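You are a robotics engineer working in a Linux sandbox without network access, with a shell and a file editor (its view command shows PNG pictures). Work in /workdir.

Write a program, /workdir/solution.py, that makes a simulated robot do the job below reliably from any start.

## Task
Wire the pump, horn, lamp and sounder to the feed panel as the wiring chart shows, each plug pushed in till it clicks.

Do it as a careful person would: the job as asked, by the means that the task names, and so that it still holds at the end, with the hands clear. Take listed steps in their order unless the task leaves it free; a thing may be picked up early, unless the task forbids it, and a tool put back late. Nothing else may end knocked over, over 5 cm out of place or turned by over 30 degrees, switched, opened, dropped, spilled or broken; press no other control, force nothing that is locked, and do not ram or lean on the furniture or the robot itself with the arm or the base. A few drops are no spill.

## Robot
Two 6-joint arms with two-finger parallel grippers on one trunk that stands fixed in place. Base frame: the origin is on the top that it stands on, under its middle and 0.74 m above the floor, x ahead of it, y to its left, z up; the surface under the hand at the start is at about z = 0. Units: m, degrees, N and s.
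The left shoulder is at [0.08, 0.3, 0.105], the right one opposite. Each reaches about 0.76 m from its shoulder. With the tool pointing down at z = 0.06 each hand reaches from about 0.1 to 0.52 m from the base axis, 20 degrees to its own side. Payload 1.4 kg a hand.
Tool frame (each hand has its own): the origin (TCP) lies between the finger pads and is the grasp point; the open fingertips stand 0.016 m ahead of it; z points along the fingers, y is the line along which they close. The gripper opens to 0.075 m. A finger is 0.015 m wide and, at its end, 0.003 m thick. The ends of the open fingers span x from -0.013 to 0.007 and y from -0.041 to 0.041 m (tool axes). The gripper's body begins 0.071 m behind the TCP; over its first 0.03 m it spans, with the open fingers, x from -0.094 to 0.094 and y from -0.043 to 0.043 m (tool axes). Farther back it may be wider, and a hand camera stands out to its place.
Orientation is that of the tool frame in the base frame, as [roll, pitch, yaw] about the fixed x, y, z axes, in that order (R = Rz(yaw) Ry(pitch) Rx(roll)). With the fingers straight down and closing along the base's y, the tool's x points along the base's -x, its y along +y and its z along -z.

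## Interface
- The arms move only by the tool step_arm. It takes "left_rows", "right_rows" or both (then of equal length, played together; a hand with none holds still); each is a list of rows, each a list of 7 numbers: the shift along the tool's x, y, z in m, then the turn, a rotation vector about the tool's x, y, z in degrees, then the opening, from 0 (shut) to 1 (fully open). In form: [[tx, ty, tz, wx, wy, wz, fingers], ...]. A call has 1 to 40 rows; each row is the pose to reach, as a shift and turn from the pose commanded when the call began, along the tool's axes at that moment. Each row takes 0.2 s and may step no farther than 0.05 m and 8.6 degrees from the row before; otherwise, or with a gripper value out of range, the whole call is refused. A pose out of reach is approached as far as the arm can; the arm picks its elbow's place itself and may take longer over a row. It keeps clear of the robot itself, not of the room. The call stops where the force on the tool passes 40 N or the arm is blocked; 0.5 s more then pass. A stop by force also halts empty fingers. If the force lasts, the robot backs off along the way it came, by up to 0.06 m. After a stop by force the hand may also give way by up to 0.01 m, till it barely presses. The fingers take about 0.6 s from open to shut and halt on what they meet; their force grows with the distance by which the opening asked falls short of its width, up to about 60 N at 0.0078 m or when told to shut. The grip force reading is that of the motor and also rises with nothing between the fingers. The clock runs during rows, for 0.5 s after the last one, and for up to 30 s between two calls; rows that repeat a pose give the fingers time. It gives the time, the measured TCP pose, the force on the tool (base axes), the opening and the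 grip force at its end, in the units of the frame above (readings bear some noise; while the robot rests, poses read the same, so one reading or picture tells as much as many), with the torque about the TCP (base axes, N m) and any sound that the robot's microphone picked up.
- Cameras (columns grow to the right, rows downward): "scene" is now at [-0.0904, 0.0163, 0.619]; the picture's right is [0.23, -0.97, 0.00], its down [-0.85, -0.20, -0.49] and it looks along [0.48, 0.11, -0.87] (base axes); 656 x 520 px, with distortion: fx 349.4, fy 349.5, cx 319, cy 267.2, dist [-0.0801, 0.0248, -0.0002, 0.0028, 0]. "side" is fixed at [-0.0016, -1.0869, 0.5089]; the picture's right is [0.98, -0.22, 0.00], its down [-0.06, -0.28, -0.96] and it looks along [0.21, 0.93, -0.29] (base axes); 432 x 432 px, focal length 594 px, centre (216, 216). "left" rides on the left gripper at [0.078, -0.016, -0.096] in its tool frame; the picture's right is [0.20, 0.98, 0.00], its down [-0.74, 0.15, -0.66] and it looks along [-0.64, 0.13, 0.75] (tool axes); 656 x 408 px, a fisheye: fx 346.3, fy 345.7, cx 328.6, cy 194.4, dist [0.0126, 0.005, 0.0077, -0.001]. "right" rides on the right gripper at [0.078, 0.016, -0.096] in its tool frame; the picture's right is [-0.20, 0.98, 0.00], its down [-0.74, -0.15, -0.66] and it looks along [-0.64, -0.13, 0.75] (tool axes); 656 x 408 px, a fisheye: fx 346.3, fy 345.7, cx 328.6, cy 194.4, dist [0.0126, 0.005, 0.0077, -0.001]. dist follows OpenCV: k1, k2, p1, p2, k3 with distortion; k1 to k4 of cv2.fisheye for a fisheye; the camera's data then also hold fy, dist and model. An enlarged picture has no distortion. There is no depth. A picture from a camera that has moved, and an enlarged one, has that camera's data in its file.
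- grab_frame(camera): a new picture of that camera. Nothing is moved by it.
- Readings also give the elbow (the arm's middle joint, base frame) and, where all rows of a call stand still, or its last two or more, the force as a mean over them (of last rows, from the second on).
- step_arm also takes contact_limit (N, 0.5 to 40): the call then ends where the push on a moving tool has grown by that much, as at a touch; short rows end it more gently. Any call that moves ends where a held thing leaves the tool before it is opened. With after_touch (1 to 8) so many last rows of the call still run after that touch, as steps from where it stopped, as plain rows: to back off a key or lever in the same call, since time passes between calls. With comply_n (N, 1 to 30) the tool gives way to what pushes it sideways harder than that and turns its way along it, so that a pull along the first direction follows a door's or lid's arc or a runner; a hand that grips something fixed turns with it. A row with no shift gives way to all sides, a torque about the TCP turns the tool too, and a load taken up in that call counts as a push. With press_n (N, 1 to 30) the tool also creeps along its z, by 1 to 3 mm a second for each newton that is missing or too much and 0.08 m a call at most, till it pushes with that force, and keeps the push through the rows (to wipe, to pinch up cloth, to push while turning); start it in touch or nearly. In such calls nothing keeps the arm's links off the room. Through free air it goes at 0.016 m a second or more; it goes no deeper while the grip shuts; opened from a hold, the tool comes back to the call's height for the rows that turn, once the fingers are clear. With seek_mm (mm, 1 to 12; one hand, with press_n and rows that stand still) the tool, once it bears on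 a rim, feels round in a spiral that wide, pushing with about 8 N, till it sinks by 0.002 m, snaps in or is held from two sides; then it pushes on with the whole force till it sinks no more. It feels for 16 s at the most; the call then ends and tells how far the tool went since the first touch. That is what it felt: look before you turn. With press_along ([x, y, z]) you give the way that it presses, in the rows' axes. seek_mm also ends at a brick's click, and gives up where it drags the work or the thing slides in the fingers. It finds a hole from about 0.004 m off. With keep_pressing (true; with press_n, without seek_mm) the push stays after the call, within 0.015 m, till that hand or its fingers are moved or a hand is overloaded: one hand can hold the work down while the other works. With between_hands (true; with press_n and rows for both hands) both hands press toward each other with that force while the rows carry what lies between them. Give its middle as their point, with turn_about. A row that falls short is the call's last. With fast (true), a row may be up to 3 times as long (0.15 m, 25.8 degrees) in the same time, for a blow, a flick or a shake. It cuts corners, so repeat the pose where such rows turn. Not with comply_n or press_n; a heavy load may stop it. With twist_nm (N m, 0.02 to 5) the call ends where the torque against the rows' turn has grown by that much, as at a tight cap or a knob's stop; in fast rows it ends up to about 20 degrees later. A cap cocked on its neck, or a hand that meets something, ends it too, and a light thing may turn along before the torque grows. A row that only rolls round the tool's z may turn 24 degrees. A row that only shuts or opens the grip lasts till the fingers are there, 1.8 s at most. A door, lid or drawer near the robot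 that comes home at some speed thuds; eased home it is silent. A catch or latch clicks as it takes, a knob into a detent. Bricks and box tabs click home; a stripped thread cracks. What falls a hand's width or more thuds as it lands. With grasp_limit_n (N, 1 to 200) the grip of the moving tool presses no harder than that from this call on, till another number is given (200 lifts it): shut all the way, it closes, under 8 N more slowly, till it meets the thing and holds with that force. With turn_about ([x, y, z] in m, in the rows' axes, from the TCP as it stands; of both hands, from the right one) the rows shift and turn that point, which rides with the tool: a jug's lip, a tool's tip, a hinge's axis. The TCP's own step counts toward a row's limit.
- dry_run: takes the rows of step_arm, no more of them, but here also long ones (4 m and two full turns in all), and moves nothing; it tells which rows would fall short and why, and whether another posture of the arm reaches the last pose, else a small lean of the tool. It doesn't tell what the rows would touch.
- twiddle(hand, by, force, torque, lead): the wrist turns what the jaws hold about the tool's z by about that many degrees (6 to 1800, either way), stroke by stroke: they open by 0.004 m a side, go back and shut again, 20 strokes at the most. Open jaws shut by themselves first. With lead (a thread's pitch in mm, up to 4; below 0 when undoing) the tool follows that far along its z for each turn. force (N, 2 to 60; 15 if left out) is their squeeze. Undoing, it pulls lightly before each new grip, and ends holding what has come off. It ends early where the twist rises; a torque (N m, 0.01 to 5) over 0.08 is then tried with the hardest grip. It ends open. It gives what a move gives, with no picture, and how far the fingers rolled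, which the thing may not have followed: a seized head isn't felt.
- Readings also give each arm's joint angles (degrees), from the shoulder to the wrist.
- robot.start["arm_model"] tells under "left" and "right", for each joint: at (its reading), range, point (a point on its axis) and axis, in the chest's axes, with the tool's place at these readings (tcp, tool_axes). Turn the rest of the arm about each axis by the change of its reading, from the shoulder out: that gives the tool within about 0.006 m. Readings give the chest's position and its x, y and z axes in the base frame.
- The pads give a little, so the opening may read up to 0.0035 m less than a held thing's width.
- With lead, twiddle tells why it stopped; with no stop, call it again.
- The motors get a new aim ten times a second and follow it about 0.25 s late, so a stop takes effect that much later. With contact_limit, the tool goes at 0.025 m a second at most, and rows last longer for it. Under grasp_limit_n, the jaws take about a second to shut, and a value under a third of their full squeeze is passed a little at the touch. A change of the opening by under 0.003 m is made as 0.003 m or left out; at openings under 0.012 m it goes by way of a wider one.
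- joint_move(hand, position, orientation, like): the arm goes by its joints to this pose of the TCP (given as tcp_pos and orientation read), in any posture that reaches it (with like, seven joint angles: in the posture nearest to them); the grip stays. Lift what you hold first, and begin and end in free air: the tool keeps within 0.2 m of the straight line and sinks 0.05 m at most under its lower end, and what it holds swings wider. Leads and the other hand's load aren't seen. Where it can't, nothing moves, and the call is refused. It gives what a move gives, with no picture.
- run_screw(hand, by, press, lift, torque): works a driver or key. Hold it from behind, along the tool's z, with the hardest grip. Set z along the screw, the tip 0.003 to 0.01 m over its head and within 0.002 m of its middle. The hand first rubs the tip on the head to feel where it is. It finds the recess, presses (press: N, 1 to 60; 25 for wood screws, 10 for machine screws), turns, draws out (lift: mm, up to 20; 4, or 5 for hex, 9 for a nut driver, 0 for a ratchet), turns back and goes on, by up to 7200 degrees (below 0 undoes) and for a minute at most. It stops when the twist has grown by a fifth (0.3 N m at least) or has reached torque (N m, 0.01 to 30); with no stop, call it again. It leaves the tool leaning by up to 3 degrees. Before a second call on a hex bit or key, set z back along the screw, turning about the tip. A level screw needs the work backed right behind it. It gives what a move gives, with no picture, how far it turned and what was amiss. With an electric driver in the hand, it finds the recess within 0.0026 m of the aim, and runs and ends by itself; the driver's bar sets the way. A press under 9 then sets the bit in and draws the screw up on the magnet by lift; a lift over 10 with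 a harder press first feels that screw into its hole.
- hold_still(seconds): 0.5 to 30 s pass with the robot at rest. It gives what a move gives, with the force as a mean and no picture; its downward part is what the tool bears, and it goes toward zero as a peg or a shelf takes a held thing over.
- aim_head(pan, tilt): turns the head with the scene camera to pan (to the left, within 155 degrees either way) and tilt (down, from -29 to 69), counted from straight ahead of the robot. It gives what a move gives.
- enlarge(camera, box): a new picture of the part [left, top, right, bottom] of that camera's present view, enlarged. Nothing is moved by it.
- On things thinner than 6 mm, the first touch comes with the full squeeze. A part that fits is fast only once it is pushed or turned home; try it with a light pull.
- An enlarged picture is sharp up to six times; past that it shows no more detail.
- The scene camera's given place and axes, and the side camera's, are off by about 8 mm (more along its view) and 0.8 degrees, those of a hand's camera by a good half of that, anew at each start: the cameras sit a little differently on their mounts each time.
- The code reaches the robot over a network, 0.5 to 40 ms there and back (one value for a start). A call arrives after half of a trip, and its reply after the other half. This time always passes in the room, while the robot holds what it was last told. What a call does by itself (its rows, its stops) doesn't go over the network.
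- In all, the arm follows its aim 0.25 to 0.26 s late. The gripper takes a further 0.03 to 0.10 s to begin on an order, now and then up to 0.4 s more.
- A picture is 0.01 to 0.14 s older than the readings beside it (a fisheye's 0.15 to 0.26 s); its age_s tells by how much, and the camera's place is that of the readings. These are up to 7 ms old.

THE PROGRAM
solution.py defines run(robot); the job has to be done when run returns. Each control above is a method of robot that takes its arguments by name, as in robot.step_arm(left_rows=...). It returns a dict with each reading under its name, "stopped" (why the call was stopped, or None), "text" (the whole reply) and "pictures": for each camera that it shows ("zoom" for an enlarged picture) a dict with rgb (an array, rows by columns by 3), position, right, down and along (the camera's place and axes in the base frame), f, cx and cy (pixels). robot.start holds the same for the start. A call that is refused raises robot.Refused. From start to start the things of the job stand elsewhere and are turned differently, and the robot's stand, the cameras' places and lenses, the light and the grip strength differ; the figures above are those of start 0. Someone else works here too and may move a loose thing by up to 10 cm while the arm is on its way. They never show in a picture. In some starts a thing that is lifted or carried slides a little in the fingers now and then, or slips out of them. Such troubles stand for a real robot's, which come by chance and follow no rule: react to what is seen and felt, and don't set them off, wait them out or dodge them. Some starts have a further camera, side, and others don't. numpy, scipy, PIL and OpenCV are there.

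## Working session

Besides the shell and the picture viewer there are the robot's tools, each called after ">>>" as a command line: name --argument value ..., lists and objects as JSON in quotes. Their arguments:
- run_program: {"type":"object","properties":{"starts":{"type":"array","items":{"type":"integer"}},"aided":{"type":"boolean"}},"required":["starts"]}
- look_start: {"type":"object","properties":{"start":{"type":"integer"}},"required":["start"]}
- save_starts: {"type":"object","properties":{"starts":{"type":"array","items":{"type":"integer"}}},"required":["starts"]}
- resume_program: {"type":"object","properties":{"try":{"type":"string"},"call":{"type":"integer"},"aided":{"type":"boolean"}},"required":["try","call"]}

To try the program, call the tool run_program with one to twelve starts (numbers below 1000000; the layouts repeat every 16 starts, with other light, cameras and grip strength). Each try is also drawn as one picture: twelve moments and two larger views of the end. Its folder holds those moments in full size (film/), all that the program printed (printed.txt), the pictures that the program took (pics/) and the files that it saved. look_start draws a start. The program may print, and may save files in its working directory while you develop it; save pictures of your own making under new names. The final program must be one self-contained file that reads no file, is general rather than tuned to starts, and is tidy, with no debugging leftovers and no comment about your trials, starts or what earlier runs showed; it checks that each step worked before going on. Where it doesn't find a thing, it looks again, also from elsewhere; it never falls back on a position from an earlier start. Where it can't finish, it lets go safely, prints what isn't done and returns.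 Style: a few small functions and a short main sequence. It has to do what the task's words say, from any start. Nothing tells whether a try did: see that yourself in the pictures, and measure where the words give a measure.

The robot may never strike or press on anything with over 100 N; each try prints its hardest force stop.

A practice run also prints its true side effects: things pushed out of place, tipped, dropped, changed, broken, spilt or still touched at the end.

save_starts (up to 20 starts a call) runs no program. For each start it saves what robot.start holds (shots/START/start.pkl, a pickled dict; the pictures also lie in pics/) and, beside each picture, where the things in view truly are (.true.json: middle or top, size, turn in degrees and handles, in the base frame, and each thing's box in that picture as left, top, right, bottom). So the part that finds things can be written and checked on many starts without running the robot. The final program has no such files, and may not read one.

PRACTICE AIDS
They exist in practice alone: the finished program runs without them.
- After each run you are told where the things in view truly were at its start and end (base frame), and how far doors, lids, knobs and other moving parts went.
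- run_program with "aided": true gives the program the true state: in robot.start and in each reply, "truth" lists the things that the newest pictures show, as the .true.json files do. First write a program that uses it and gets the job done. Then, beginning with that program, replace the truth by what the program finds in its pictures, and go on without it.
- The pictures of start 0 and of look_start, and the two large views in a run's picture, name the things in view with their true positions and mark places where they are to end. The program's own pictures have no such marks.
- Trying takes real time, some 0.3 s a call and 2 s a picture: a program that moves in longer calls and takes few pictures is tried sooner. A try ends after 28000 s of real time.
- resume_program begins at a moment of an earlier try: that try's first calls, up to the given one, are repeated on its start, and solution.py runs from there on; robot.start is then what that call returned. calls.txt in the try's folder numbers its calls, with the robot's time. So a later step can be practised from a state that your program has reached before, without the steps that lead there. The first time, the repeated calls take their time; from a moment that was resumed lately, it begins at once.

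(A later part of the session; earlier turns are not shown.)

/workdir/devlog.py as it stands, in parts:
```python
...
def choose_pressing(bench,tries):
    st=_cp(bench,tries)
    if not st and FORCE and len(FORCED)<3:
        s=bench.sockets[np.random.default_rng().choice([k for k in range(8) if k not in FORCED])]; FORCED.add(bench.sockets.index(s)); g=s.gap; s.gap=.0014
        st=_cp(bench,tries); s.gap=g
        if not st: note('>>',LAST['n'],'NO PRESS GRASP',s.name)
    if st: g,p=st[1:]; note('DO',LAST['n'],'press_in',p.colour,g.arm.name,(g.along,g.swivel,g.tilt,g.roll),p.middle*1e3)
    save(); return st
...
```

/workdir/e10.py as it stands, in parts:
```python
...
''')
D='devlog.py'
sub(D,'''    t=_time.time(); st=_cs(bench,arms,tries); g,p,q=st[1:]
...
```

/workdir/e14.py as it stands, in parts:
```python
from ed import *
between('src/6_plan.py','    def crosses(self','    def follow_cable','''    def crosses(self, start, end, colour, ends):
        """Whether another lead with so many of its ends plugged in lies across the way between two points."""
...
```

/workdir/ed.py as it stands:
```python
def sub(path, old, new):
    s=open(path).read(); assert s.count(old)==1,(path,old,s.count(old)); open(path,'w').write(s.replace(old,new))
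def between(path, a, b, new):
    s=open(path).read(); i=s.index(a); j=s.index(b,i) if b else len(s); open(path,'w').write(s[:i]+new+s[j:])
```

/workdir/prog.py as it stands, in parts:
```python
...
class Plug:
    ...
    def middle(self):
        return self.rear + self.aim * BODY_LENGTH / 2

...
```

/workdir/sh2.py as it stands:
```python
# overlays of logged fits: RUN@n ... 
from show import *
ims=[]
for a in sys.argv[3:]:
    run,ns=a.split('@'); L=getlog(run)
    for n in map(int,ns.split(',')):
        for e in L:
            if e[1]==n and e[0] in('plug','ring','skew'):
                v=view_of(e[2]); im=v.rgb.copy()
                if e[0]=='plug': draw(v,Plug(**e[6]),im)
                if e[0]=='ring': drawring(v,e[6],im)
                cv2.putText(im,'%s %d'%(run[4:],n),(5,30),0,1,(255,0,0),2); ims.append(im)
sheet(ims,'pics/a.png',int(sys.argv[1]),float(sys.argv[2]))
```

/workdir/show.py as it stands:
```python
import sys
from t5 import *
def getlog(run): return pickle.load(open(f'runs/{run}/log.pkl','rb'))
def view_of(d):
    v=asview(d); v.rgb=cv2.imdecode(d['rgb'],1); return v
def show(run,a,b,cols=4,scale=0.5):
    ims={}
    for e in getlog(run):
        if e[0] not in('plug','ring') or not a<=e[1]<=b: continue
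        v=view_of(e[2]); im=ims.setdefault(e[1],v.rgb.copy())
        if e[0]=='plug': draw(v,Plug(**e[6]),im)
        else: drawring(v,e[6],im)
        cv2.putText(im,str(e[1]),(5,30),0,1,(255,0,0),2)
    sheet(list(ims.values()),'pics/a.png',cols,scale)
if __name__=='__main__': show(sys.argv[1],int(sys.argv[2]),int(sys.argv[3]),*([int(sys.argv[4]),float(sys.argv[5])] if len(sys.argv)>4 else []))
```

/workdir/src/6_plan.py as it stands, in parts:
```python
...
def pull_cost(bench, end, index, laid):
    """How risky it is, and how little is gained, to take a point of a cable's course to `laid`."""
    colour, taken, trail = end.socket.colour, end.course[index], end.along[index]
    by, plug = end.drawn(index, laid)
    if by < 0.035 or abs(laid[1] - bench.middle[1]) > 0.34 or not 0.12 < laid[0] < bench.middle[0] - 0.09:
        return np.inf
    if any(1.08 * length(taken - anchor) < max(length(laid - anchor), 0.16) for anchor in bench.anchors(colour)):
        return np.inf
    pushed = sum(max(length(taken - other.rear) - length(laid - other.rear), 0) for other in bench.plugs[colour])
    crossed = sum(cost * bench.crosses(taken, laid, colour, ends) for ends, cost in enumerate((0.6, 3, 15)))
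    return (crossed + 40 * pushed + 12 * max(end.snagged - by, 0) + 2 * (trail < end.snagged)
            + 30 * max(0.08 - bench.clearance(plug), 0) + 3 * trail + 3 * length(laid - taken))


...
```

View /workdir/pics/a.png

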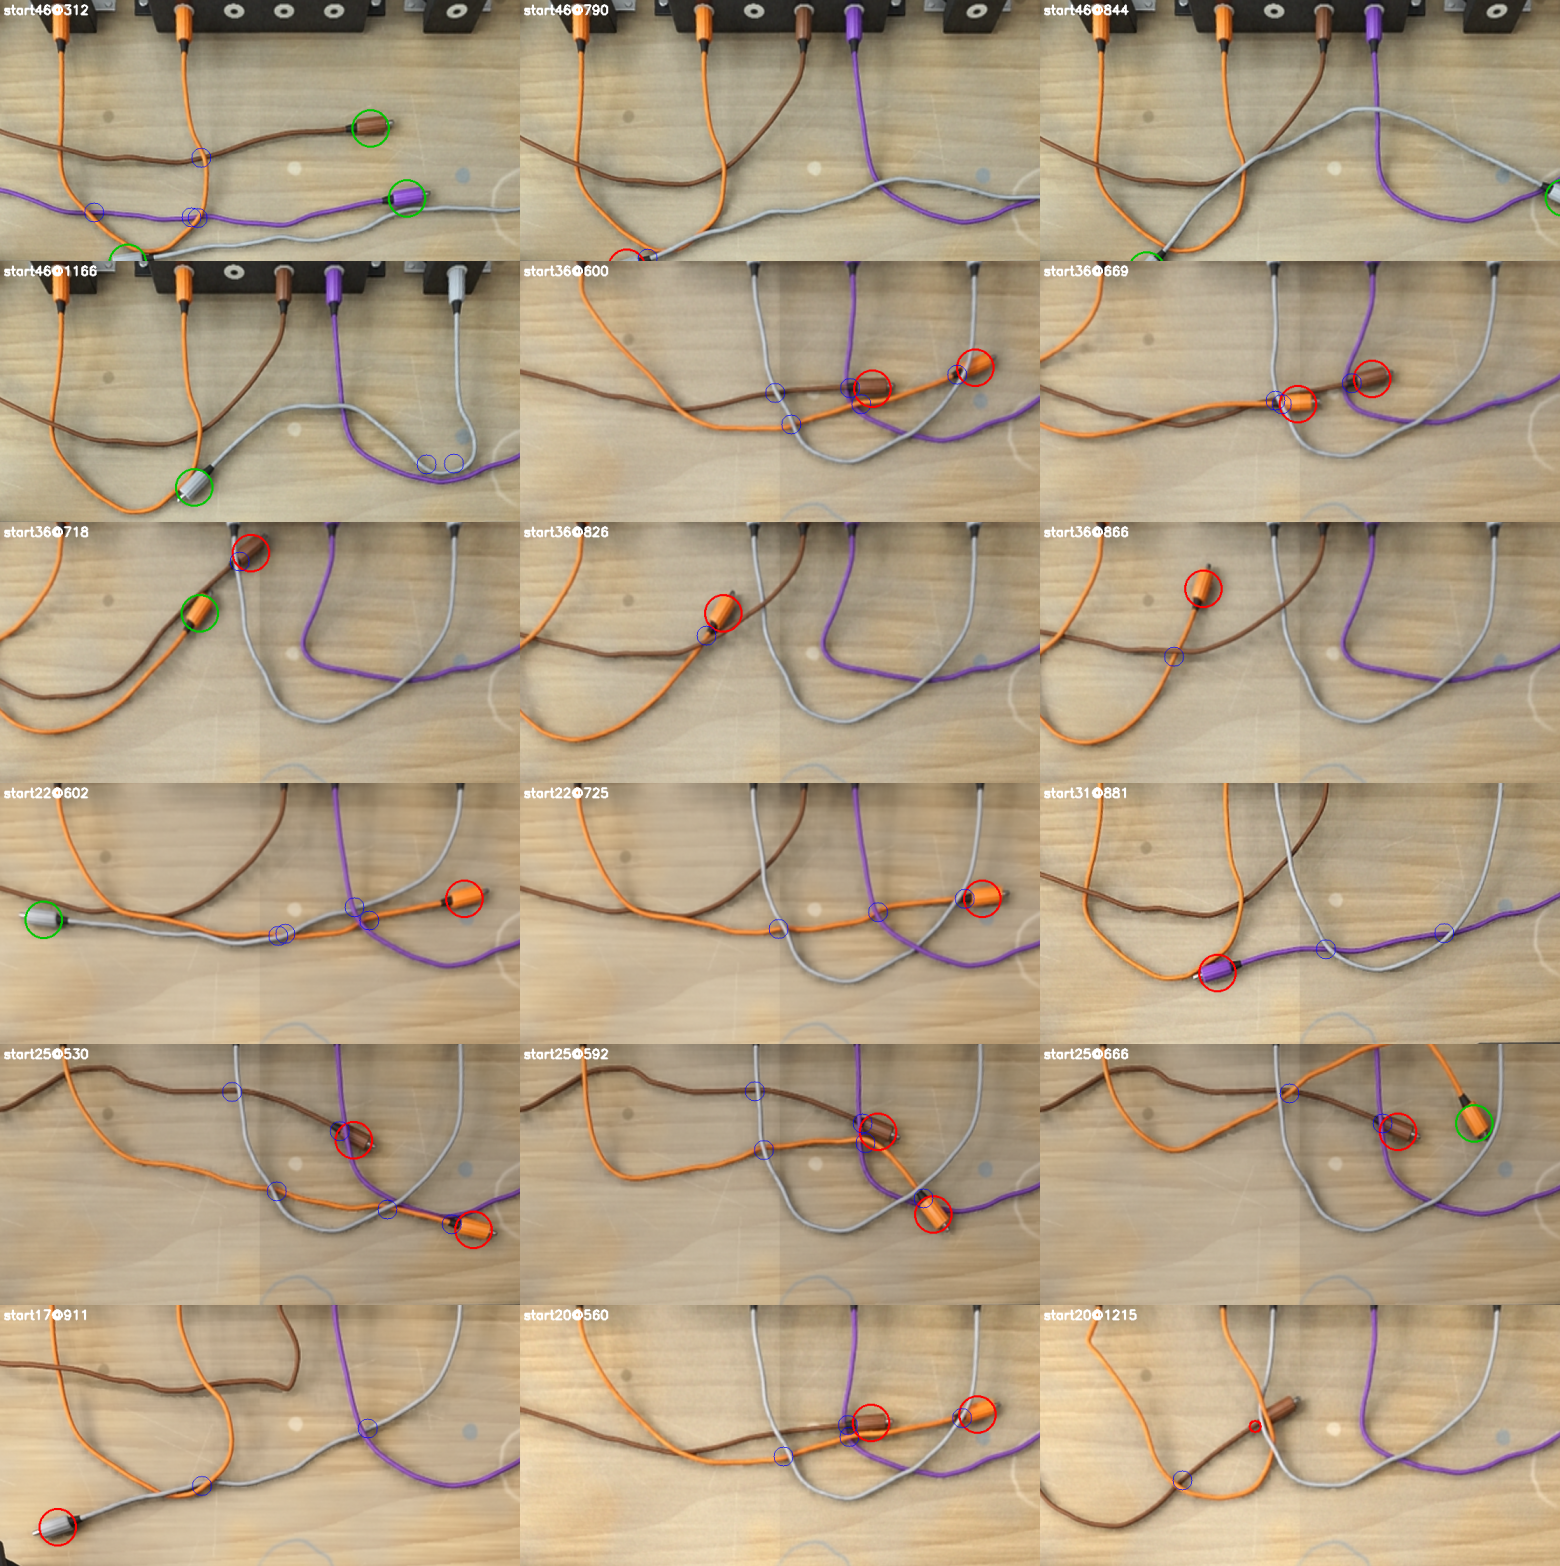

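```bash
cd /workdir && cat > e15.py <<'EOF'
from ed import *
sub('src/6_plan.py','''    if by < 0.035 or abs(laid[1] - bench.middle[1]) > 0.34 or not 0.12 < laid[0] < bench.middle[0] - 0.09:
        return np.inf
''','''    if by < 0.035 or (laid - taken) @ (taken - end.course[0]) < 0:
        return np.inf
    if abs(laid[1] - bench.middle[1]) > 0.34 or not 0.12 < laid[0] < bench.middle[0] - 0.09:
        return np.inf
''')
sub('devlog.py','len(FORCED)<3','len(FORCED)<1')
EOF
python3 e15.py && ./mk.sh devlog.py && python3 rp.py 3 0.55 027_start46@312,344,601,742,790,844,1067,1116,1166 027_start36@600,669,718,826,866,927
```

```text
(no output)
```

View /workdir/pics/a.png

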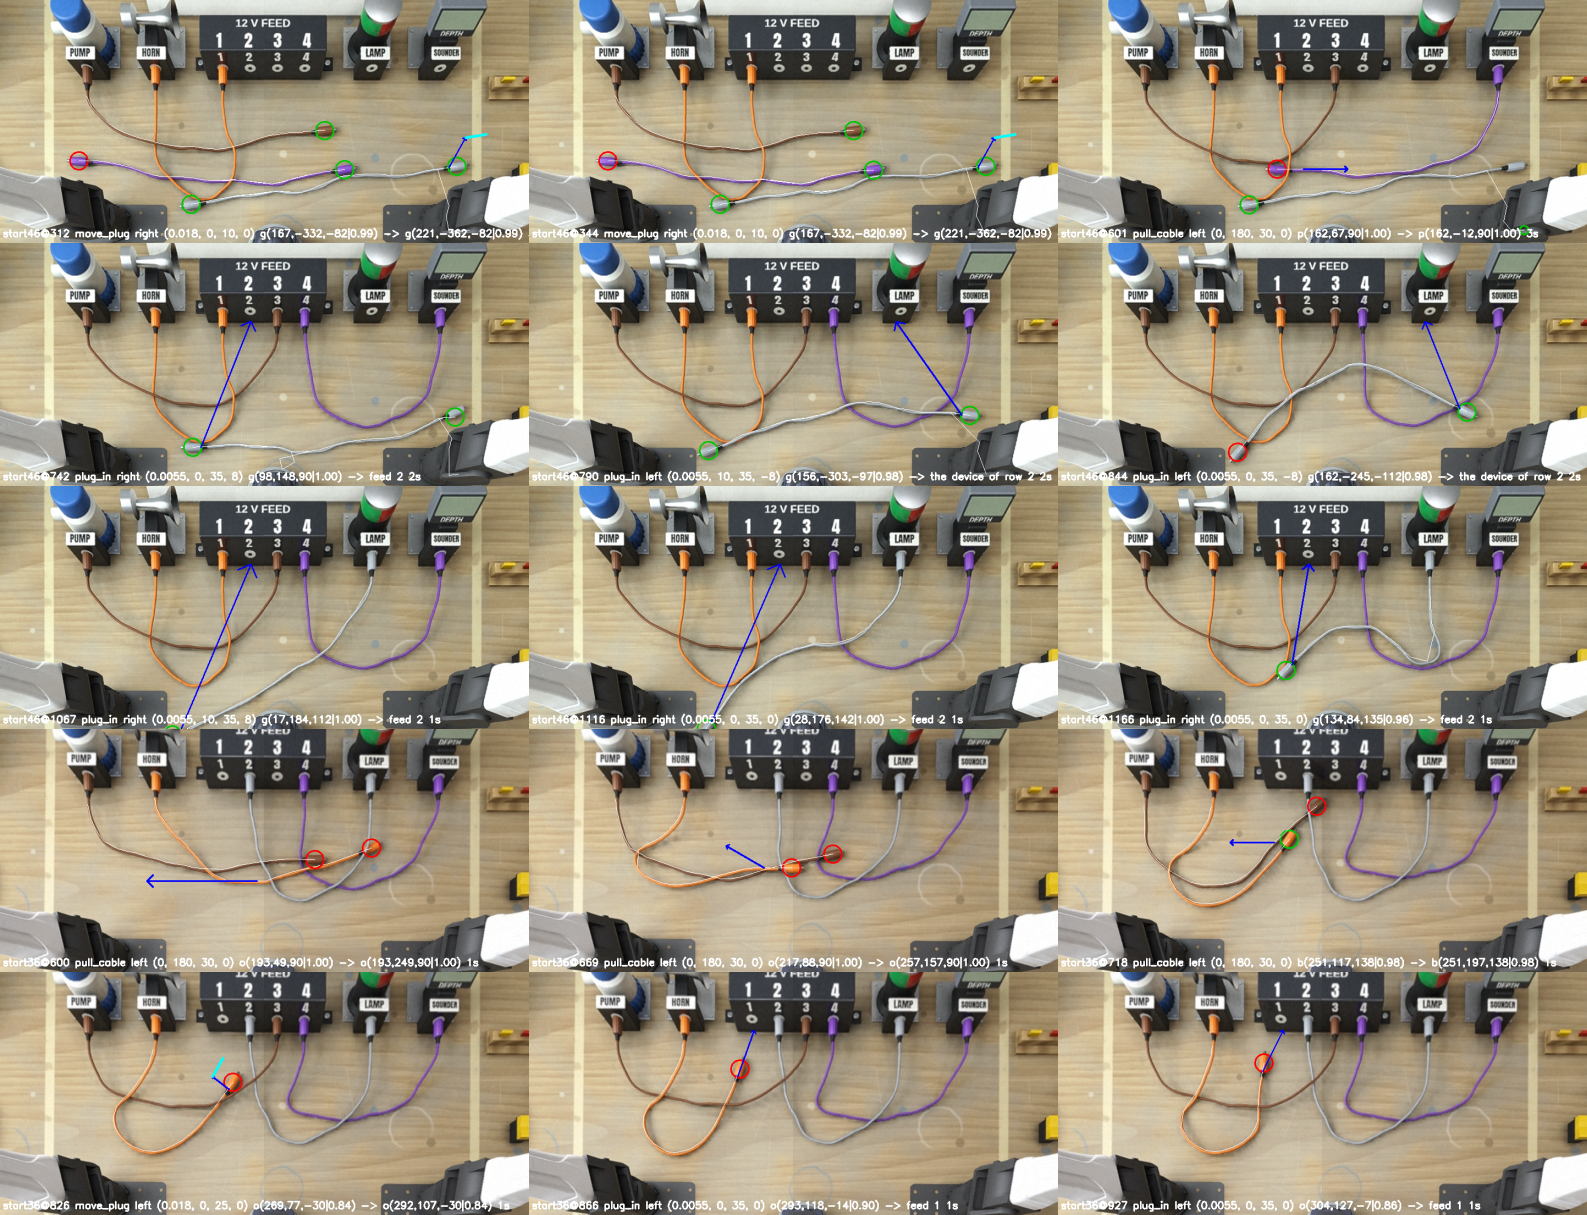

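```bash
cd /workdir && sed -n '/^DO 866/,/^DO 927/p' runs/027_start36/dev.txt | cut -c1-170; python3 sh2.py 3 0.5 027_start36@$(sed -n '/^DO 866/,/^DO 927/p' runs/027_start36/dev.txt | grep -E "ring|fit" | awk '{print $2}' | tail -4 | head -3 | paste -sd,)
```

```text
DO 866 plug_in orange left (0.0055, 0, 35, 0) [293.8 118.    7.4] -15 -> feed 1 2s dry-0 T2255
  fit 870 orange 0.58 moved [-0.2 -0.  -1.1] hd -16.9 pitch -5.3 | est-true [  3.9  19.2 -18. ] -18 0
  fit 873 orange 0.59 moved [ 2.5 -2.9  2. ] hd -16.8 pitch -5.5 | est-true [  6.3  16.3 -16. ] -18 0
  fit 876 orange 0.59 moved [ 1.8 -1.7  0.7] hd -16.8 pitch -5.3 | est-true [  8.2  14.6 -15.3] -18 0
  fit 882 orange 0.59 moved [ 0.8 -0.9  0.2] hd -16.7 pitch -5.4 | est-true [  9.   13.8 -15.1] -18 0
  fit 888 orange 0.50 moved [1.3 0.8 1.3] hd 1.0 pitch -25.7 | est-true [ 6.1 15.8 -6.7] 0 -21
  skew 892 [-3.3 -4.4 -0.1]
  ring 893 0.67 moved [-0.6  0.2  0.2] at [384.3 105.3  21.6]
  ring 898 0.33 moved [1.5 3.4 3.6] at [385.8 108.6  25.2]
  ring 901 0.07 moved [-0.2  2.1 -1.1] at [385.6 110.7  24.1]
>> 901 Starting afresh: the socket's ring cannot be made out.
DO 927 pull_cable orange left (0, 180, 10, 0) [185.4 139.3   2.2] 174 -> [185.4 219.3   2.2] 174 1s dry-0 T2414
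```

View /workdir/pics/a.png

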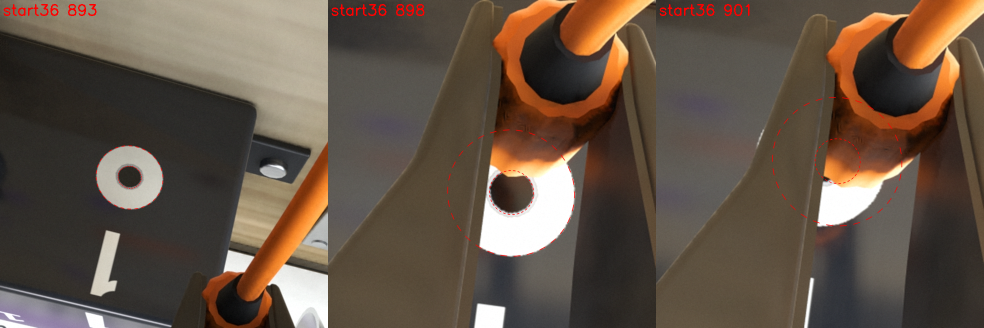

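>>> run_program --starts '[32,33,34,37,38,40,41,43,44,47,52,62]' --aided true

```text
start 32: the program ran to its end; ended at 953 s after 723 calls; force stops 0; side effects: none; picture: runs/028_start32/film.png
truly, at the start (base frame, m): orange lead middle [0.323, 0.043, 0.003]; orange plug middle [0.355, 0.285, 0.008], turned -8.0 degrees; orange plug middle [0.291, -0.2, 0.008], turned 173.0 degrees; grey lead middle [0.177, 0.077, 0.003]; grey plug middle [0.183, 0.322, 0.008], turned -2.0 degrees; grey plug middle [0.17, -0.168, 0.008], turned 179.0 degrees; brown lead middle [0.391, 0.05, 0.003]; brown plug middle [0.398, 0.294, 0.008], turned -2.0 degrees; brown plug middle [0.385, -0.195, 0.008], turned 179.0 degrees; purple lead middle [0.234, 0.084, 0.003]; purple plug middle [0.234, 0.329, 0.008], turned 0.0 degrees; purple plug middle [0.234, -0.16, 0.008], turned -180.0 degrees; yellow fuse middle [0.41, -0.315, 0.022], turned -90.0 degrees; red fuse middle [0.41, -0.355, 0.022], turned -90.0 degrees; blue fuse middle [0.41, -0.395, 0.022], turned -90.0 degrees; fuse rack middle [0.41, -0.395, 0.011], turned 0.0 degrees
truly, at the end (base frame, m): orange lead middle [0.292, 0.219, 0.013]; orange plug middle [0.41, 0.31, 0.034], turned 91.0 degrees; orange plug middle [0.41, 0.192, 0.034], turned 91.0 degrees; grey lead middle [0.29, 0.031, 0.015]; grey plug middle [0.41, 0.144, 0.034], turned -91.0 degrees; grey plug middle [0.41, -0.07, 0.034], turned -78.0 degrees; brown lead middle [0.315, 0.266, 0.016]; brown plug middle [0.41, 0.43, 0.034], turned -90.0 degrees; brown plug middle [0.41, 0.096, 0.034], turned -89.0 degrees; purple lead middle [0.293, -0.067, 0.015]; purple plug middle [0.41, 0.048, 0.034], turned 93.0 degrees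; purple plug middle [0.41, -0.19, 0.034], turned 85.0 degrees; green scrap tray middle [0.245, 0.69, 0.013], turned -90.0 degrees; white rocker switch middle [0.24, -0.465, 0.017], turned -98.0 degrees; blue rocker switch middle [0.24, -0.407, 0.017], turned -94.0 degrees
All plugs are seated.

start 33: the program ran to its end; ended at 1422 s after 933 calls; force stops 1, the hardest at 40 N; side effects: none; picture: runs/028_start33/film.png
truly, at the start (base frame, m): orange lead middle [0.293, 0.152, 0.004]; orange plug middle [0.343, 0.392, 0.007], turned -9.0 degrees; orange plug middle [0.251, -0.089, 0.007], turned 169.0 degrees; grey lead middle [0.151, 0.036, 0.003]; grey plug middle [0.138, 0.281, 0.008], turned 3.0 degrees; grey plug middle [0.166, -0.208, 0.008], turned -177.0 degrees; brown lead middle [0.34, 0.069, 0.003]; brown plug middle [0.347, 0.314, 0.008], turned -2.0 degrees; brown plug middle [0.333, -0.176, 0.008], turned -3.0 degrees; purple lead middle [0.317, 0.162, 0.009]; purple plug middle [0.294, 0.405, 0.007], turned 179.0 degrees; purple plug middle [0.32, -0.08, 0.007], turned -9.0 degrees; yellow fuse middle [0.36, -0.365, 0.022], turned -90.0 degrees; red fuse middle [0.36, -0.405, 0.022], turned -90.0 degrees; blue fuse middle [0.36, -0.445, 0.022], turned -90.0 degrees; fuse rack middle [0.36, -0.445, 0.011], turned 0.0 degrees
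truly, at the end (base frame, m): orange lead middle [0.262, 0.153, 0.019]; orange plug middle [0.36, 0.26, 0.034], turned -92.0 degrees; orange plug middle [0.36, 0.142, 0.034], turned 91.0 degrees; grey lead middle [0.264, -0.027, 0.014]; grey plug middle [0.36, 0.094, 0.034], turned 90.0 degrees; grey plug middle [0.36, -0.12, 0.034], turned 88.0 degrees; brown lead middle [0.265, 0.211, 0.014]; brown plug middle [0.36, 0.38, 0.034], turned 91.0 degrees; brown plug middle [0.36, 0.046, 0.034], turned 90.0 degrees; purple lead middle [0.247, -0.129, 0.016]; purple plug middle [0.36, -0.002, 0.034], turned 90.0 degrees; purple plug middle [0.359, -0.24, 0.033], turned 90.0 degrees; new blue valve middle [0.005, 0.66, 0.013], turned -90.0 degrees; new red valve middle [0.075, 0.66, 0.013], turned -90.0 degrees; deck wash pump middle [0.122, 0.83, 0.065], turned -90.0 degrees; green scrap tray middle [0.195, 0.64, 0.013], turned -90.0 degrees
Starting afresh: the right arm fell short of its aim.
All plugs are seated.

start 34: the program ran to its end; ended at 2036 s after 1277 calls; force stops 1, the hardest at 40 N; side effects: none; picture: runs/028_start34/film.png
truly, at the start (base frame, m): orange lead middle [0.319, -0.112, 0.005]; orange plug middle [0.408, 0.113, 0.007], turned -29.0 degrees; orange plug middle [0.26, -0.35, 0.007], turned 162.0 degrees; grey lead middle [0.182, -0.028, 0.003]; grey plug middle [0.176, 0.217, 0.008], turned 1.0 degrees; grey plug middle [0.188, -0.273, 0.008], turned -178.0 degrees; brown lead middle [0.357, -0.033, 0.003]; brown plug middle [0.364, 0.211, 0.008], turned -8.0 degrees; brown plug middle [0.351, -0.277, 0.008], turned 176.0 degrees; purple lead middle [0.3, 0.111, 0.003]; purple plug middle [0.358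, 0.349, 0.008], turned -14.0 degrees; purple plug middle [0.243, -0.127, 0.008], turned 166.0 degrees; yellow fuse middle [0.41, -0.415, 0.022], turned -90.0 degrees; red fuse middle [0.41, -0.455, 0.022], turned -90.0 degrees; blue fuse middle [0.41, -0.495, 0.022], turned -90.0 degrees; fuse rack middle [0.41, -0.495, 0.011], turned 0.0 degrees
truly, at the end (base frame, m): orange lead middle [0.35, 0.077, 0.019]; orange plug middle [0.409, 0.209, 0.034], turned 95.0 degrees; orange plug middle [0.409, 0.09, 0.033], turned 90.0 degrees; grey lead middle [0.29, -0.058, 0.016]; grey plug middle [0.41, 0.044, 0.034], turned -90.0 degrees; grey plug middle [0.41, -0.17, 0.034], turned -90.0 degrees; brown lead middle [0.32, 0.168, 0.015]; brown plug middle [0.41, 0.33, 0.034], turned 96.0 degrees; brown plug middle [0.41, -0.004, 0.034], turned 90.0 degrees; purple lead middle [0.339, -0.138, 0.013]; purple plug middle [0.409, -0.049, 0.034], turned -97.0 degrees; purple plug middle [0.41, -0.29, 0.034], turned 89.0 degrees; new blue valve middle [0.055, 0.61, 0.013], turned -90.0 degrees; deck wash pump middle [0.172, 0.78, 0.065], turned -90.0 degrees; green scrap tray middle [0.245, 0.59, 0.013], turned -90.0 degrees; white rocker switch middle [0.24, -0.565, 0.017], turned -98.0 degrees
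Starting afresh: the left arm was stopped: stopped in row 1 (left hand): the force on the tool passed its limit at 40 N (the readings are from after the stop); the commanded pose is now the measured one.
Starting afresh: the grey lead is not where it was seen.
All plugs are seated.

start 37: the program ran to its end; ended at 1253 s after 917 calls; force stops 0; side effects: none; picture: runs/028_start37/film.png
truly, at the start (base frame, m): orange lead middle [0.275, -0.101, 0.003]; orange plug middle [0.289, 0.143, 0.008], turned -3.0 degrees; orange plug middle [0.262, -0.346, 0.008], turned 177.0 degrees; grey lead middle [0.217, 0.054, 0.003]; grey plug middle [0.236, 0.298, 0.008], turned -4.0 degrees; grey plug middle [0.199, -0.19, 0.008], turned 176.0 degrees; brown lead middle [0.348, -0.091, 0.003]; brown plug middle [0.369, 0.152, 0.008], turned -5.0 degrees; brown plug middle [0.327, -0.335, 0.008], turned 175.0 degrees; purple lead middle [0.383, 0.065, 0.003]; purple plug middle [0.401, 0.309, 0.008], turned -4.0 degrees; purple plug middle [0.367, -0.18, 0.008], turned 176.0 degrees; yellow fuse middle [0.41, -0.465, 0.022], turned -90.0 degrees; red fuse middle [0.41, -0.505, 0.022], turned -90.0 degrees; blue fuse middle [0.41, -0.545, 0.022], turned -90.0 degrees; fuse rack middle [0.41, -0.545, 0.011], turned 0.0 degrees
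truly, at the end (base frame, m): orange lead middle [0.314, 0.143, 0.013]; orange plug middle [0.41, 0.16, 0.034], turned 91.0 degrees; orange plug middle [0.41, 0.042, 0.033], turned 84.0 degrees; grey lead middle [0.29, -0.109, 0.015]; grey plug middle [0.41, -0.006, 0.034], turned -91.0 degrees; grey plug middle [0.41, -0.22, 0.034], turned -90.0 degrees; brown lead middle [0.315, 0.122, 0.016]; brown plug middle [0.41, 0.28, 0.034], turned -92.0 degrees; brown plug middle [0.409, -0.053, 0.034], turned -94.0 degrees; purple lead middle [0.294, -0.217, 0.015]; purple plug middle [0.41, -0.102, 0.034], turned -90.0 degrees; purple plug middle [0.41, -0.34, 0.034], turned -89.0 degrees; deck wash pump middle [0.172, 0.73, 0.065], turned -90.0 degrees; new blue valve middle [0.055, 0.56, 0.013], turned -90.0 degrees; black pump head middle [0.125, 0.9, 0.02], turned 0.0 degrees; white rocker switch middle [0.24, -0.615, 0.017], turned -98.0 degrees
All plugs are seated.

start 38: the program ran to its end; ended at 1272 s after 956 calls; force stops 1, the hardest at 41 N; side effects: none; picture: runs/028_start38/film.png
truly, at the start (base frame, m): orange lead middle [0.303, -0.098, 0.004]; orange plug middle [0.323, 0.146, 0.007], turned 177.0 degrees; orange plug middle [0.273, -0.341, 0.007], turned -5.0 degrees; grey lead middle [0.215, 0.1, 0.003]; grey plug middle [0.253, 0.342, 0.008], turned -9.0 degrees; grey plug middle [0.178, -0.142, 0.008], turned 171.0 degrees; brown lead middle [0.33, -0.017, 0.003]; brown plug middle [0.313, 0.227, 0.008], turned -177.0 degrees; brown plug middle [0.349, -0.261, 0.008], turned 2.0 degrees; purple lead middle [0.152, 0.019, 0.003]; purple plug middle [0.165, 0.263, 0.008], turned -3.0 degrees; purple plug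 middle [0.14, -0.226, 0.008], turned 177.0 degrees; yellow fuse middle [0.36, -0.415, 0.022], turned -90.0 degrees; red fuse middle [0.36, -0.455, 0.022], turned -90.0 degrees; blue fuse middle [0.36, -0.495, 0.022], turned -90.0 degrees; fuse rack middle [0.36, -0.495, 0.011], turned 0.0 degrees
truly, at the end (base frame, m): orange lead middle [0.236, 0.135, 0.015]; orange plug middle [0.36, 0.21, 0.034], turned 91.0 degrees; orange plug middle [0.36, 0.092, 0.034], turned 90.0 degrees; grey lead middle [0.24, -0.071, 0.015]; grey plug middle [0.36, 0.044, 0.033], turned -95.0 degrees; grey plug middle [0.36, -0.17, 0.034], turned -87.0 degrees; brown lead middle [0.266, 0.164, 0.013]; brown plug middle [0.36, 0.33, 0.034], turned -90.0 degrees; brown plug middle [0.36, -0.004, 0.034], turned -89.0 degrees; purple lead middle [0.243, -0.167, 0.016]; purple plug middle [0.36, -0.052, 0.034], turned 90.0 degrees; purple plug middle [0.36, -0.29, 0.034], turned 89.0 degrees; deck wash pump middle [0.122, 0.78, 0.065], turned -90.0 degrees; new blue valve middle [0.005, 0.61, 0.013], turned -90.0 degrees; new red valve middle [0.075, 0.61, 0.013], turned -90.0 degrees; white rocker switch middle [0.19, -0.565, 0.017], turned -98.0 degrees
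Starting afresh: a pose is out of the left arm's reach.
All plugs are seated.

start 40: the program ran to its end; ended at 2194 s after 1241 calls; force stops 2, the hardest at 41 N; side effects: none; picture: runs/028_start40/film.png
truly, at the start (base frame, m): orange lead middle [0.249, -0.018, 0.005]; orange plug middle [0.299, 0.22, 0.007], turned -7.0 degrees; orange plug middle [0.195, -0.256, 0.007], turned 170.0 degrees; grey lead middle [0.12, -0.098, 0.003]; grey plug middle [0.113, 0.147, 0.008], turned 2.0 degrees; grey plug middle [0.128, -0.343, 0.008], turned -178.0 degrees; brown lead middle [0.261, 0.055, 0.007]; brown plug middle [0.251, 0.298, 0.007], turned -173.0 degrees; brown plug middle [0.261, -0.188, 0.007], turned 1.0 degrees; purple lead middle [0.226, 0.148, 0.005]; purple plug middle [0.172, 0.387, 0.007], turned -167.0 degrees; purple plug middle [0.293, -0.087, 0.008], turned 32.0 degrees; yellow fuse middle [0.31, -0.415, 0.022], turned -90.0 degrees; red fuse middle [0.31, -0.455, 0.022], turned -90.0 degrees; blue fuse middle [0.31, -0.495, 0.022], turned -90.0 degrees; fuse rack middle [0.31, -0.495, 0.011], turned 0.0 degrees
truly, at the end (base frame, m): orange lead middle [0.2, 0.112, 0.015]; orange plug middle [0.31, 0.21, 0.034], turned -91.0 degrees; orange plug middle [0.309, 0.092, 0.033], turned 85.0 degrees; grey lead middle [0.19, -0.066, 0.013]; grey plug middle [0.309, 0.044, 0.034], turned -88.0 degrees; grey plug middle [0.31, -0.17, 0.034], turned -86.0 degrees; brown lead middle [0.212, 0.162, 0.018]; brown plug middle [0.31, 0.33, 0.034], turned 90.0 degrees; brown plug middle [0.31, -0.004, 0.034], turned 89.0 degrees; purple lead middle [0.193, -0.166, 0.014]; purple plug middle [0.31, -0.052, 0.034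], turned 91.0 degrees; purple plug middle [0.31, -0.29, 0.034], turned 81.0 degrees; new red valve middle [0.025, 0.61, 0.013], turned -90.0 degrees; new blue valve middle [-0.045, 0.61, 0.013], turned -90.0 degrees; green scrap tray middle [0.145, 0.59, 0.013], turned -90.0 degrees; blue rocker switch middle [0.14, -0.507, 0.017], turned -94.0 degrees
Starting afresh: the right arm fell short of its aim.
Starting afresh: the brown plug cannot be made out.
Starting afresh: the left arm was stopped: stopped in row 2 (left hand): the force on the tool passed its limit at 41 N (the readings are from after the stop); the commanded pose is now the measured one.
All plugs are seated.

start 41: the program ran to its end; ended at 5768 s after 2282 calls; force stops 0; side effects: none; picture: runs/028_start41/film.png
truly, at the start (base frame, m): orange lead middle [0.231, -0.131, 0.003]; orange plug middle [0.221, 0.113, 0.008], turned 2.0 degrees; orange plug middle [0.241, -0.376, 0.008], turned -178.0 degrees; grey lead middle [0.148, -0.087, 0.003]; grey plug middle [0.166, 0.157, 0.008], turned -4.0 degrees; grey plug middle [0.131, -0.331, 0.008], turned 176.0 degrees; brown lead middle [0.34, 0.026, 0.003]; brown plug middle [0.344, 0.271, 0.008], turned -1.0 degrees; brown plug middle [0.337, -0.219, 0.008], turned 179.0 degrees; purple lead middle [0.275, -0.029, 0.003]; purple plug middle [0.259, 0.215, 0.008], turned 4.0 degrees; purple plug middle [0.293, -0.273, 0.008], turned -176.0 degrees; yellow fuse middle [0.36, -0.465, 0.022], turned -90.0 degrees; red fuse middle [0.36, -0.505, 0.022], turned -90.0 degrees; blue fuse middle [0.36, -0.545, 0.022], turned -90.0 degrees; fuse rack middle [0.36, -0.545, 0.011], turned 0.0 degrees
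truly, at the end (base frame, m): orange lead middle [0.28, -0.049, 0.015]; orange plug middle [0.218, 0.046, 0.007], turned -134.0 degrees; orange plug middle [0.36, 0.041, 0.034], turned -87.0 degrees; grey lead middle [0.185, -0.105, 0.011]; grey plug middle [0.134, 0.115, 0.007], turned 177.0 degrees; grey plug middle [0.36, -0.22, 0.034], turned 90.0 degrees; brown lead middle [0.265, 0.117, 0.015]; brown plug middle [0.36, 0.28, 0.034], turned -92.0 degrees; brown plug middle [0.36, -0.054, 0.034], turned 89.0 degrees; purple lead middle [0.26, -0.251, 0.013]; purple plug middle [0.36, -0.102, 0.034], turned -90.0 degrees; purple plug middle [0.359, -0.341, 0.034], turned -85.0 degrees; deck wash pump middle [0.122, 0.73, 0.065], turned -90.0 degrees; new blue valve middle [0.005, 0.56, 0.013], turned -90.0 degrees; black pump head middle [0.075, 0.9, 0.02], turned 0.0 degrees; new red valve middle [0.075, 0.56, 0.013], turned -90.0 degrees
Starting afresh: the bench is not in view.
Starting afresh: the bench is not in view.
Starting afresh: the bench is not in view.
Starting afresh: the bench is not in view.
Starting afresh: the bench is not in view.
Starting afresh: the bench is not in view.
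Starting afresh: a pose is out of the left arm's reach.
Starting afresh: the bench is not in view.
Starting afresh: the bench is not in view.
Starting afresh: the bench is not in view.
Starting afresh: the bench is not in view.
Starting afresh: the bench is not in view.
Starting afresh: the bench is not in view.
Starting afresh: the bench is not in view.
Starting afresh: the bench is not in view.
Starting afresh: the bench is not in view.
Starting afresh: the bench is not in view.
Starting afresh: the bench is not in view.
Starting afresh: the bench is not in view.
Starting afresh: the bench is not in view.
Starting afresh: the bench is not in view.
Starting afresh: the bench is not in view.
Starting afresh: the bench is not in view.
Starting afresh: the bench is not in view.
Starting afresh: the bench is not in view.
Starting afresh: the bench is not in view.
Starting afresh: the grey lead is not where it was seen.
Starting afresh: the bench is not in view.
Starting afresh: the bench is not in view.
Starting afresh: the bench is not in view.
Starting afresh: the bench is not in view.
Starting afresh: the bench is not in view.
Starting afresh: the bench is not in view.
Starting afresh: the bench is not in view.
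Starting afresh: the bench is not in view.
Starting afresh: the fingers do not hold the orange lead as they should.
Starting afresh: the bench is not in view.
Starting afresh: the bench is not in view.
Starting afresh: the bench is not in view.
Starting afresh: the bench is not in view.
Starting afresh: the bench is not in view.
Starting afresh: the bench is not in view.
Starting afresh: the bench is not in view.
Starting afresh: the bench is not in view.
Not done: orange plug in the device of row 1, grey plug in feed 2

start 43: the program ran to its end; ended at 1000 s after 706 calls; force stops 0; side effects: none; picture: runs/028_start43/film.png
truly, at the start (base frame, m): orange lead middle [0.386, -0.003, 0.003]; orange plug middle [0.377, 0.242, 0.008], turned 2.0 degrees; orange plug middle [0.396, -0.248, 0.008], turned -178.0 degrees; grey lead middle [0.205, -0.022, 0.003]; grey plug middle [0.212, 0.221, 0.008], turned 2.0 degrees; grey plug middle [0.232, -0.264, 0.008], turned -166.0 degrees; brown lead middle [0.35, -0.009, 0.003]; brown plug middle [0.344, 0.235, 0.008], turned 1.0 degrees; brown plug middle [0.356, -0.254, 0.008], turned -179.0 degrees; purple lead middle [0.203, -0.1, 0.005]; purple plug middle [0.261, 0.137, 0.007], turned 170.0 degrees; purple plug middle [0.167, -0.34, 0.007], turned 2.0 degrees; yellow fuse middle [0.41, -0.465, 0.022], turned -90.0 degrees; red fuse middle [0.41, -0.505, 0.022], turned -90.0 degrees; blue fuse middle [0.41, -0.545, 0.022], turned -90.0 degrees; fuse rack middle [0.41, -0.545, 0.011], turned 0.0 degrees
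truly, at the end (base frame, m): orange lead middle [0.287, 0.088, 0.016]; orange plug middle [0.41, 0.16, 0.034], turned -90.0 degrees; orange plug middle [0.41, 0.042, 0.034], turned -87.0 degrees; grey lead middle [0.29, -0.111, 0.015]; grey plug middle [0.41, -0.006, 0.034], turned -91.0 degrees; grey plug middle [0.41, -0.22, 0.034], turned -89.0 degrees; brown lead middle [0.315, 0.113, 0.013]; brown plug middle [0.41, 0.28, 0.034], turned -90.0 degrees; brown plug middle [0.41, -0.054, 0.034], turned -88.0 degrees; purple lead middle [0.293, -0.22, 0.015]; purple plug middle [0.41, -0.102, 0.034], turned 89.0 degrees; purple plug middle [0.41, -0.34, 0.034], turned 89.0 degrees; deck wash pump middle [0.172, 0.73, 0.065], turned -90.0 degrees; new blue valve middle [0.055, 0.56, 0.013], turned -90.0 degrees; black pump head middle [0.125, 0.9, 0.02], turned 0.0 degrees; white rocker switch middle [0.24, -0.615, 0.017], turned -98.0 degrees
Starting afresh: the purple lead is not where it was seen.
Starting afresh: the purple lead is not where it was seen.
Starting afresh: the purple lead is not where it was seen.
All plugs are seated.

start 44: the program ran to its end; ended at 1958 s after 1519 calls; force stops 0; side effects: none; picture: runs/028_start44/film.png
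truly, at the start (base frame, m): orange lead middle [0.332, -0.133, 0.003]; orange plug middle [0.366, 0.109, 0.008], turned -9.0 degrees; orange plug middle [0.297, -0.376, 0.008], turned 174.0 degrees; grey lead middle [0.171, -0.031, 0.003]; grey plug middle [0.173, 0.214, 0.008], turned 0.0 degrees; grey plug middle [0.169, -0.276, 0.008], turned 180.0 degrees; brown lead middle [0.358, 0.057, 0.004]; brown plug middle [0.369, 0.3, 0.007], turned -4.0 degrees; brown plug middle [0.406, -0.177, 0.007], turned -154.0 degrees; purple lead middle [0.232, -0.081, 0.003]; purple plug middle [0.252, 0.163, 0.008], turned -5.0 degrees; purple plug middle [0.212, -0.325, 0.008], turned 175.0 degrees; yellow fuse middle [0.41, -0.465, 0.022], turned -90.0 degrees; red fuse middle [0.41, -0.505, 0.022], turned -90.0 degrees; blue fuse middle [0.41, -0.545, 0.022], turned -90.0 degrees; fuse rack middle [0.41, -0.545, 0.011], turned 0.0 degrees
truly, at the end (base frame, m): orange lead middle [0.285, 0.092, 0.014]; orange plug middle [0.41, 0.16, 0.034], turned 93.0 degrees; orange plug middle [0.41, 0.042, 0.034], turned 89.0 degrees; grey lead middle [0.291, -0.112, 0.015]; grey plug middle [0.41, -0.006, 0.034], turned -92.0 degrees; grey plug middle [0.41, -0.22, 0.034], turned -90.0 degrees; brown lead middle [0.314, 0.116, 0.016]; brown plug middle [0.41, 0.28, 0.034], turned -90.0 degrees; brown plug middle [0.41, -0.053, 0.034], turned -90.0 degrees; purple lead middle [0.295, -0.226, 0.014]; purple plug middle [0.41, -0.101, 0.034], turned 89.0 degrees; purple plug middle [0.41, -0.34, 0.034], turned 89.0 degrees; deck wash pump middle [0.172, 0.73, 0.065], turned -90.0 degrees; new blue valve middle [0.055, 0.56, 0.013], turned -90.0 degrees; black pump head middle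 [0.125, 0.9, 0.02], turned 0.0 degrees; white rocker switch middle [0.24, -0.615, 0.017], turned -98.0 degrees
Not done: orange plug in feed 1, orange plug in the device of row 1, grey plug in feed 2, brown plug in feed 3, brown plug in the device of row 3, purple plug in feed 4

start 47: the program ran to its end; ended at 1316 s after 1020 calls; force stops 0; side effects: none; picture: runs/028_start47/film.png
truly, at the start (base frame, m): orange lead middle [0.27, 0.074, 0.003]; orange plug middle [0.281, 0.319, 0.008], turned -2.0 degrees; orange plug middle [0.261, -0.17, 0.008], turned 178.0 degrees; grey lead middle [0.132, 0.011, 0.003]; grey plug middle [0.14, 0.256, 0.008], turned -2.0 degrees; grey plug middle [0.125, -0.233, 0.008], turned 178.0 degrees; brown lead middle [0.299, -0.146, 0.003]; brown plug middle [0.342, 0.095, 0.008], turned -10.0 degrees; brown plug middle [0.256, -0.387, 0.008], turned 170.0 degrees; purple lead middle [0.226, 0.026, 0.003]; purple plug middle [0.232, 0.271, 0.008], turned -1.0 degrees; purple plug middle [0.22, -0.218, 0.008], turned 178.0 degrees; yellow fuse middle [0.36, -0.465, 0.022], turned -90.0 degrees; red fuse middle [0.36, -0.505, 0.022], turned -90.0 degrees; blue fuse middle [0.36, -0.545, 0.022], turned -90.0 degrees; fuse rack middle [0.36, -0.545, 0.011], turned 0.0 degrees
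truly, at the end (base frame, m): orange lead middle [0.239, 0.101, 0.014]; orange plug middle [0.36, 0.16, 0.034], turned 91.0 degrees; orange plug middle [0.36, 0.042, 0.034], turned 89.0 degrees; grey lead middle [0.239, -0.111, 0.015]; grey plug middle [0.36, -0.006, 0.033], turned 94.0 degrees; grey plug middle [0.36, -0.22, 0.034], turned 90.0 degrees; brown lead middle [0.265, 0.113, 0.015]; brown plug middle [0.36, 0.28, 0.034], turned -89.0 degrees; brown plug middle [0.36, -0.054, 0.034], turned -90.0 degrees; purple lead middle [0.245, -0.222, 0.013]; purple plug middle [0.36, -0.102, 0.035], turned -86.0 degrees; purple plug middle [0.36, -0.34, 0.034], turned -89.0 degrees; deck wash pump middle [0.122, 0.73, 0.065], turned -90.0 degrees; new blue valve middle [0.005, 0.56, 0.013], turned -90.0 degrees; new red valve middle [0.075, 0.56, 0.013], turned -90.0 degrees; white rocker switch middle [0.19, -0.615, 0.017], turned -98.0 degrees
Starting afresh: the fingers did not get round the grey plug.
All plugs are seated.

start 52: the program ran to its end; ended at 1416 s after 1061 calls; force stops 0; side effects: none; picture: runs/028_start52/film.png
truly, at the start (base frame, m): orange lead middle [0.226, -0.04, 0.007]; orange plug middle [0.226, 0.202, 0.007], turned 166.0 degrees; orange plug middle [0.256, -0.282, 0.007], turned 6.0 degrees; grey lead middle [0.135, 0.068, 0.003]; grey plug middle [0.151, 0.313, 0.008], turned -4.0 degrees; grey plug middle [0.12, -0.176, 0.008], turned 176.0 degrees; brown lead middle [0.308, 0.053, 0.004]; brown plug middle [0.249, 0.289, 0.007], turned 22.0 degrees; brown plug middle [0.331, -0.189, 0.007], turned -178.0 degrees; purple lead middle [0.261, 0.102, 0.003]; purple plug middle [0.323, 0.338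, 0.008], turned 173.0 degrees; purple plug middle [0.192, -0.133, 0.008], turned -14.0 degrees; yellow fuse middle [0.36, -0.415, 0.022], turned -90.0 degrees; red fuse middle [0.36, -0.455, 0.022], turned -90.0 degrees; blue fuse middle [0.36, -0.495, 0.022], turned -90.0 degrees; fuse rack middle [0.36, -0.495, 0.011], turned 0.0 degrees
truly, at the end (base frame, m): orange lead middle [0.235, 0.165, 0.015]; orange plug middle [0.36, 0.21, 0.034], turned 87.0 degrees; orange plug middle [0.36, 0.092, 0.034], turned 91.0 degrees; grey lead middle [0.24, -0.059, 0.014]; grey plug middle [0.359, 0.044, 0.033], turned 99.0 degrees; grey plug middle [0.36, -0.17, 0.034], turned -80.0 degrees; brown lead middle [0.273, 0.175, 0.019]; brown plug middle [0.36, 0.33, 0.034], turned -91.0 degrees; brown plug middle [0.36, -0.004, 0.034], turned -89.0 degrees; purple lead middle [0.25, -0.153, 0.013]; purple plug middle [0.36, -0.052, 0.034], turned 90.0 degrees; purple plug middle [0.36, -0.29, 0.034], turned -76.0 degrees; new blue valve middle [0.005, 0.61, 0.013], turned -90.0 degrees; new red valve middle [0.075, 0.61, 0.013], turned -90.0 degrees; white rocker switch middle [0.19, -0.565, 0.017], turned -98.0 degrees; blue rocker switch middle [0.19, -0.507, 0.017], turned -94.0 degrees
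Starting afresh: a pose is out of the left arm's reach.
All plugs are seated.

start 62: the program ran to its end; ended at 1384 s after 955 calls; force stops 0; side effects: none; picture: runs/028_start62/film.png
truly, at the start (base frame, m): orange lead middle [0.3, 0.022, 0.015]; orange plug middle [0.295, 0.265, 0.007], turned -180.0 degrees; orange plug middle [0.33, -0.213, 0.062], turned -37.0 degrees; grey lead middle [0.131, -0.091, 0.003]; grey plug middle [0.097, 0.151, 0.008], turned 8.0 degrees; grey plug middle [0.166, -0.333, 0.008], turned -172.0 degrees; brown lead middle [0.27, -0.095, 0.003]; brown plug middle [0.237, 0.148, 0.008], turned 7.0 degrees; brown plug middle [0.304, -0.337, 0.008], turned 5.0 degrees; purple lead middle [0.165, 0.114, 0.003]; purple plug middle [0.172, 0.358, 0.008], turned -2.0 degrees; purple plug middle [0.158, -0.131, 0.008], turned 178.0 degrees; yellow fuse middle [0.31, -0.415, 0.022], turned -90.0 degrees; red fuse middle [0.31, -0.455, 0.022], turned -90.0 degrees; blue fuse middle [0.31, -0.495, 0.022], turned -90.0 degrees; fuse rack middle [0.31, -0.495, 0.011], turned 0.0 degrees
truly, at the end (base frame, m): orange lead middle [0.187, 0.137, 0.014]; orange plug middle [0.31, 0.21, 0.034], turned 91.0 degrees; orange plug middle [0.31, 0.092, 0.034], turned 89.0 degrees; grey lead middle [0.191, -0.054, 0.015]; grey plug middle [0.31, 0.044, 0.034], turned 112.0 degrees; grey plug middle [0.31, -0.17, 0.034], turned -89.0 degrees; brown lead middle [0.213, 0.163, 0.016]; brown plug middle [0.31, 0.33, 0.034], turned 90.0 degrees; brown plug middle [0.31, -0.004, 0.034], turned 89.0 degrees; purple lead middle [0.198, -0.155, 0.014]; purple plug middle [0.31, -0.052, 0.034], turned -91.0 degrees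; purple plug middle [0.31, -0.29, 0.034], turned -90.0 degrees; deck wash pump middle [0.072, 0.78, 0.065], turned -90.0 degrees; new blue valve middle [-0.045, 0.61, 0.013], turned -90.0 degrees; new red valve middle [0.025, 0.61, 0.013], turned -90.0 degrees; green scrap tray middle [0.145, 0.59, 0.013], turned -90.0 degrees
Starting afresh: a pose is out of the right arm's reach.
Starting afresh: a pose is out of the right arm's reach.
All plugs are seated.
```

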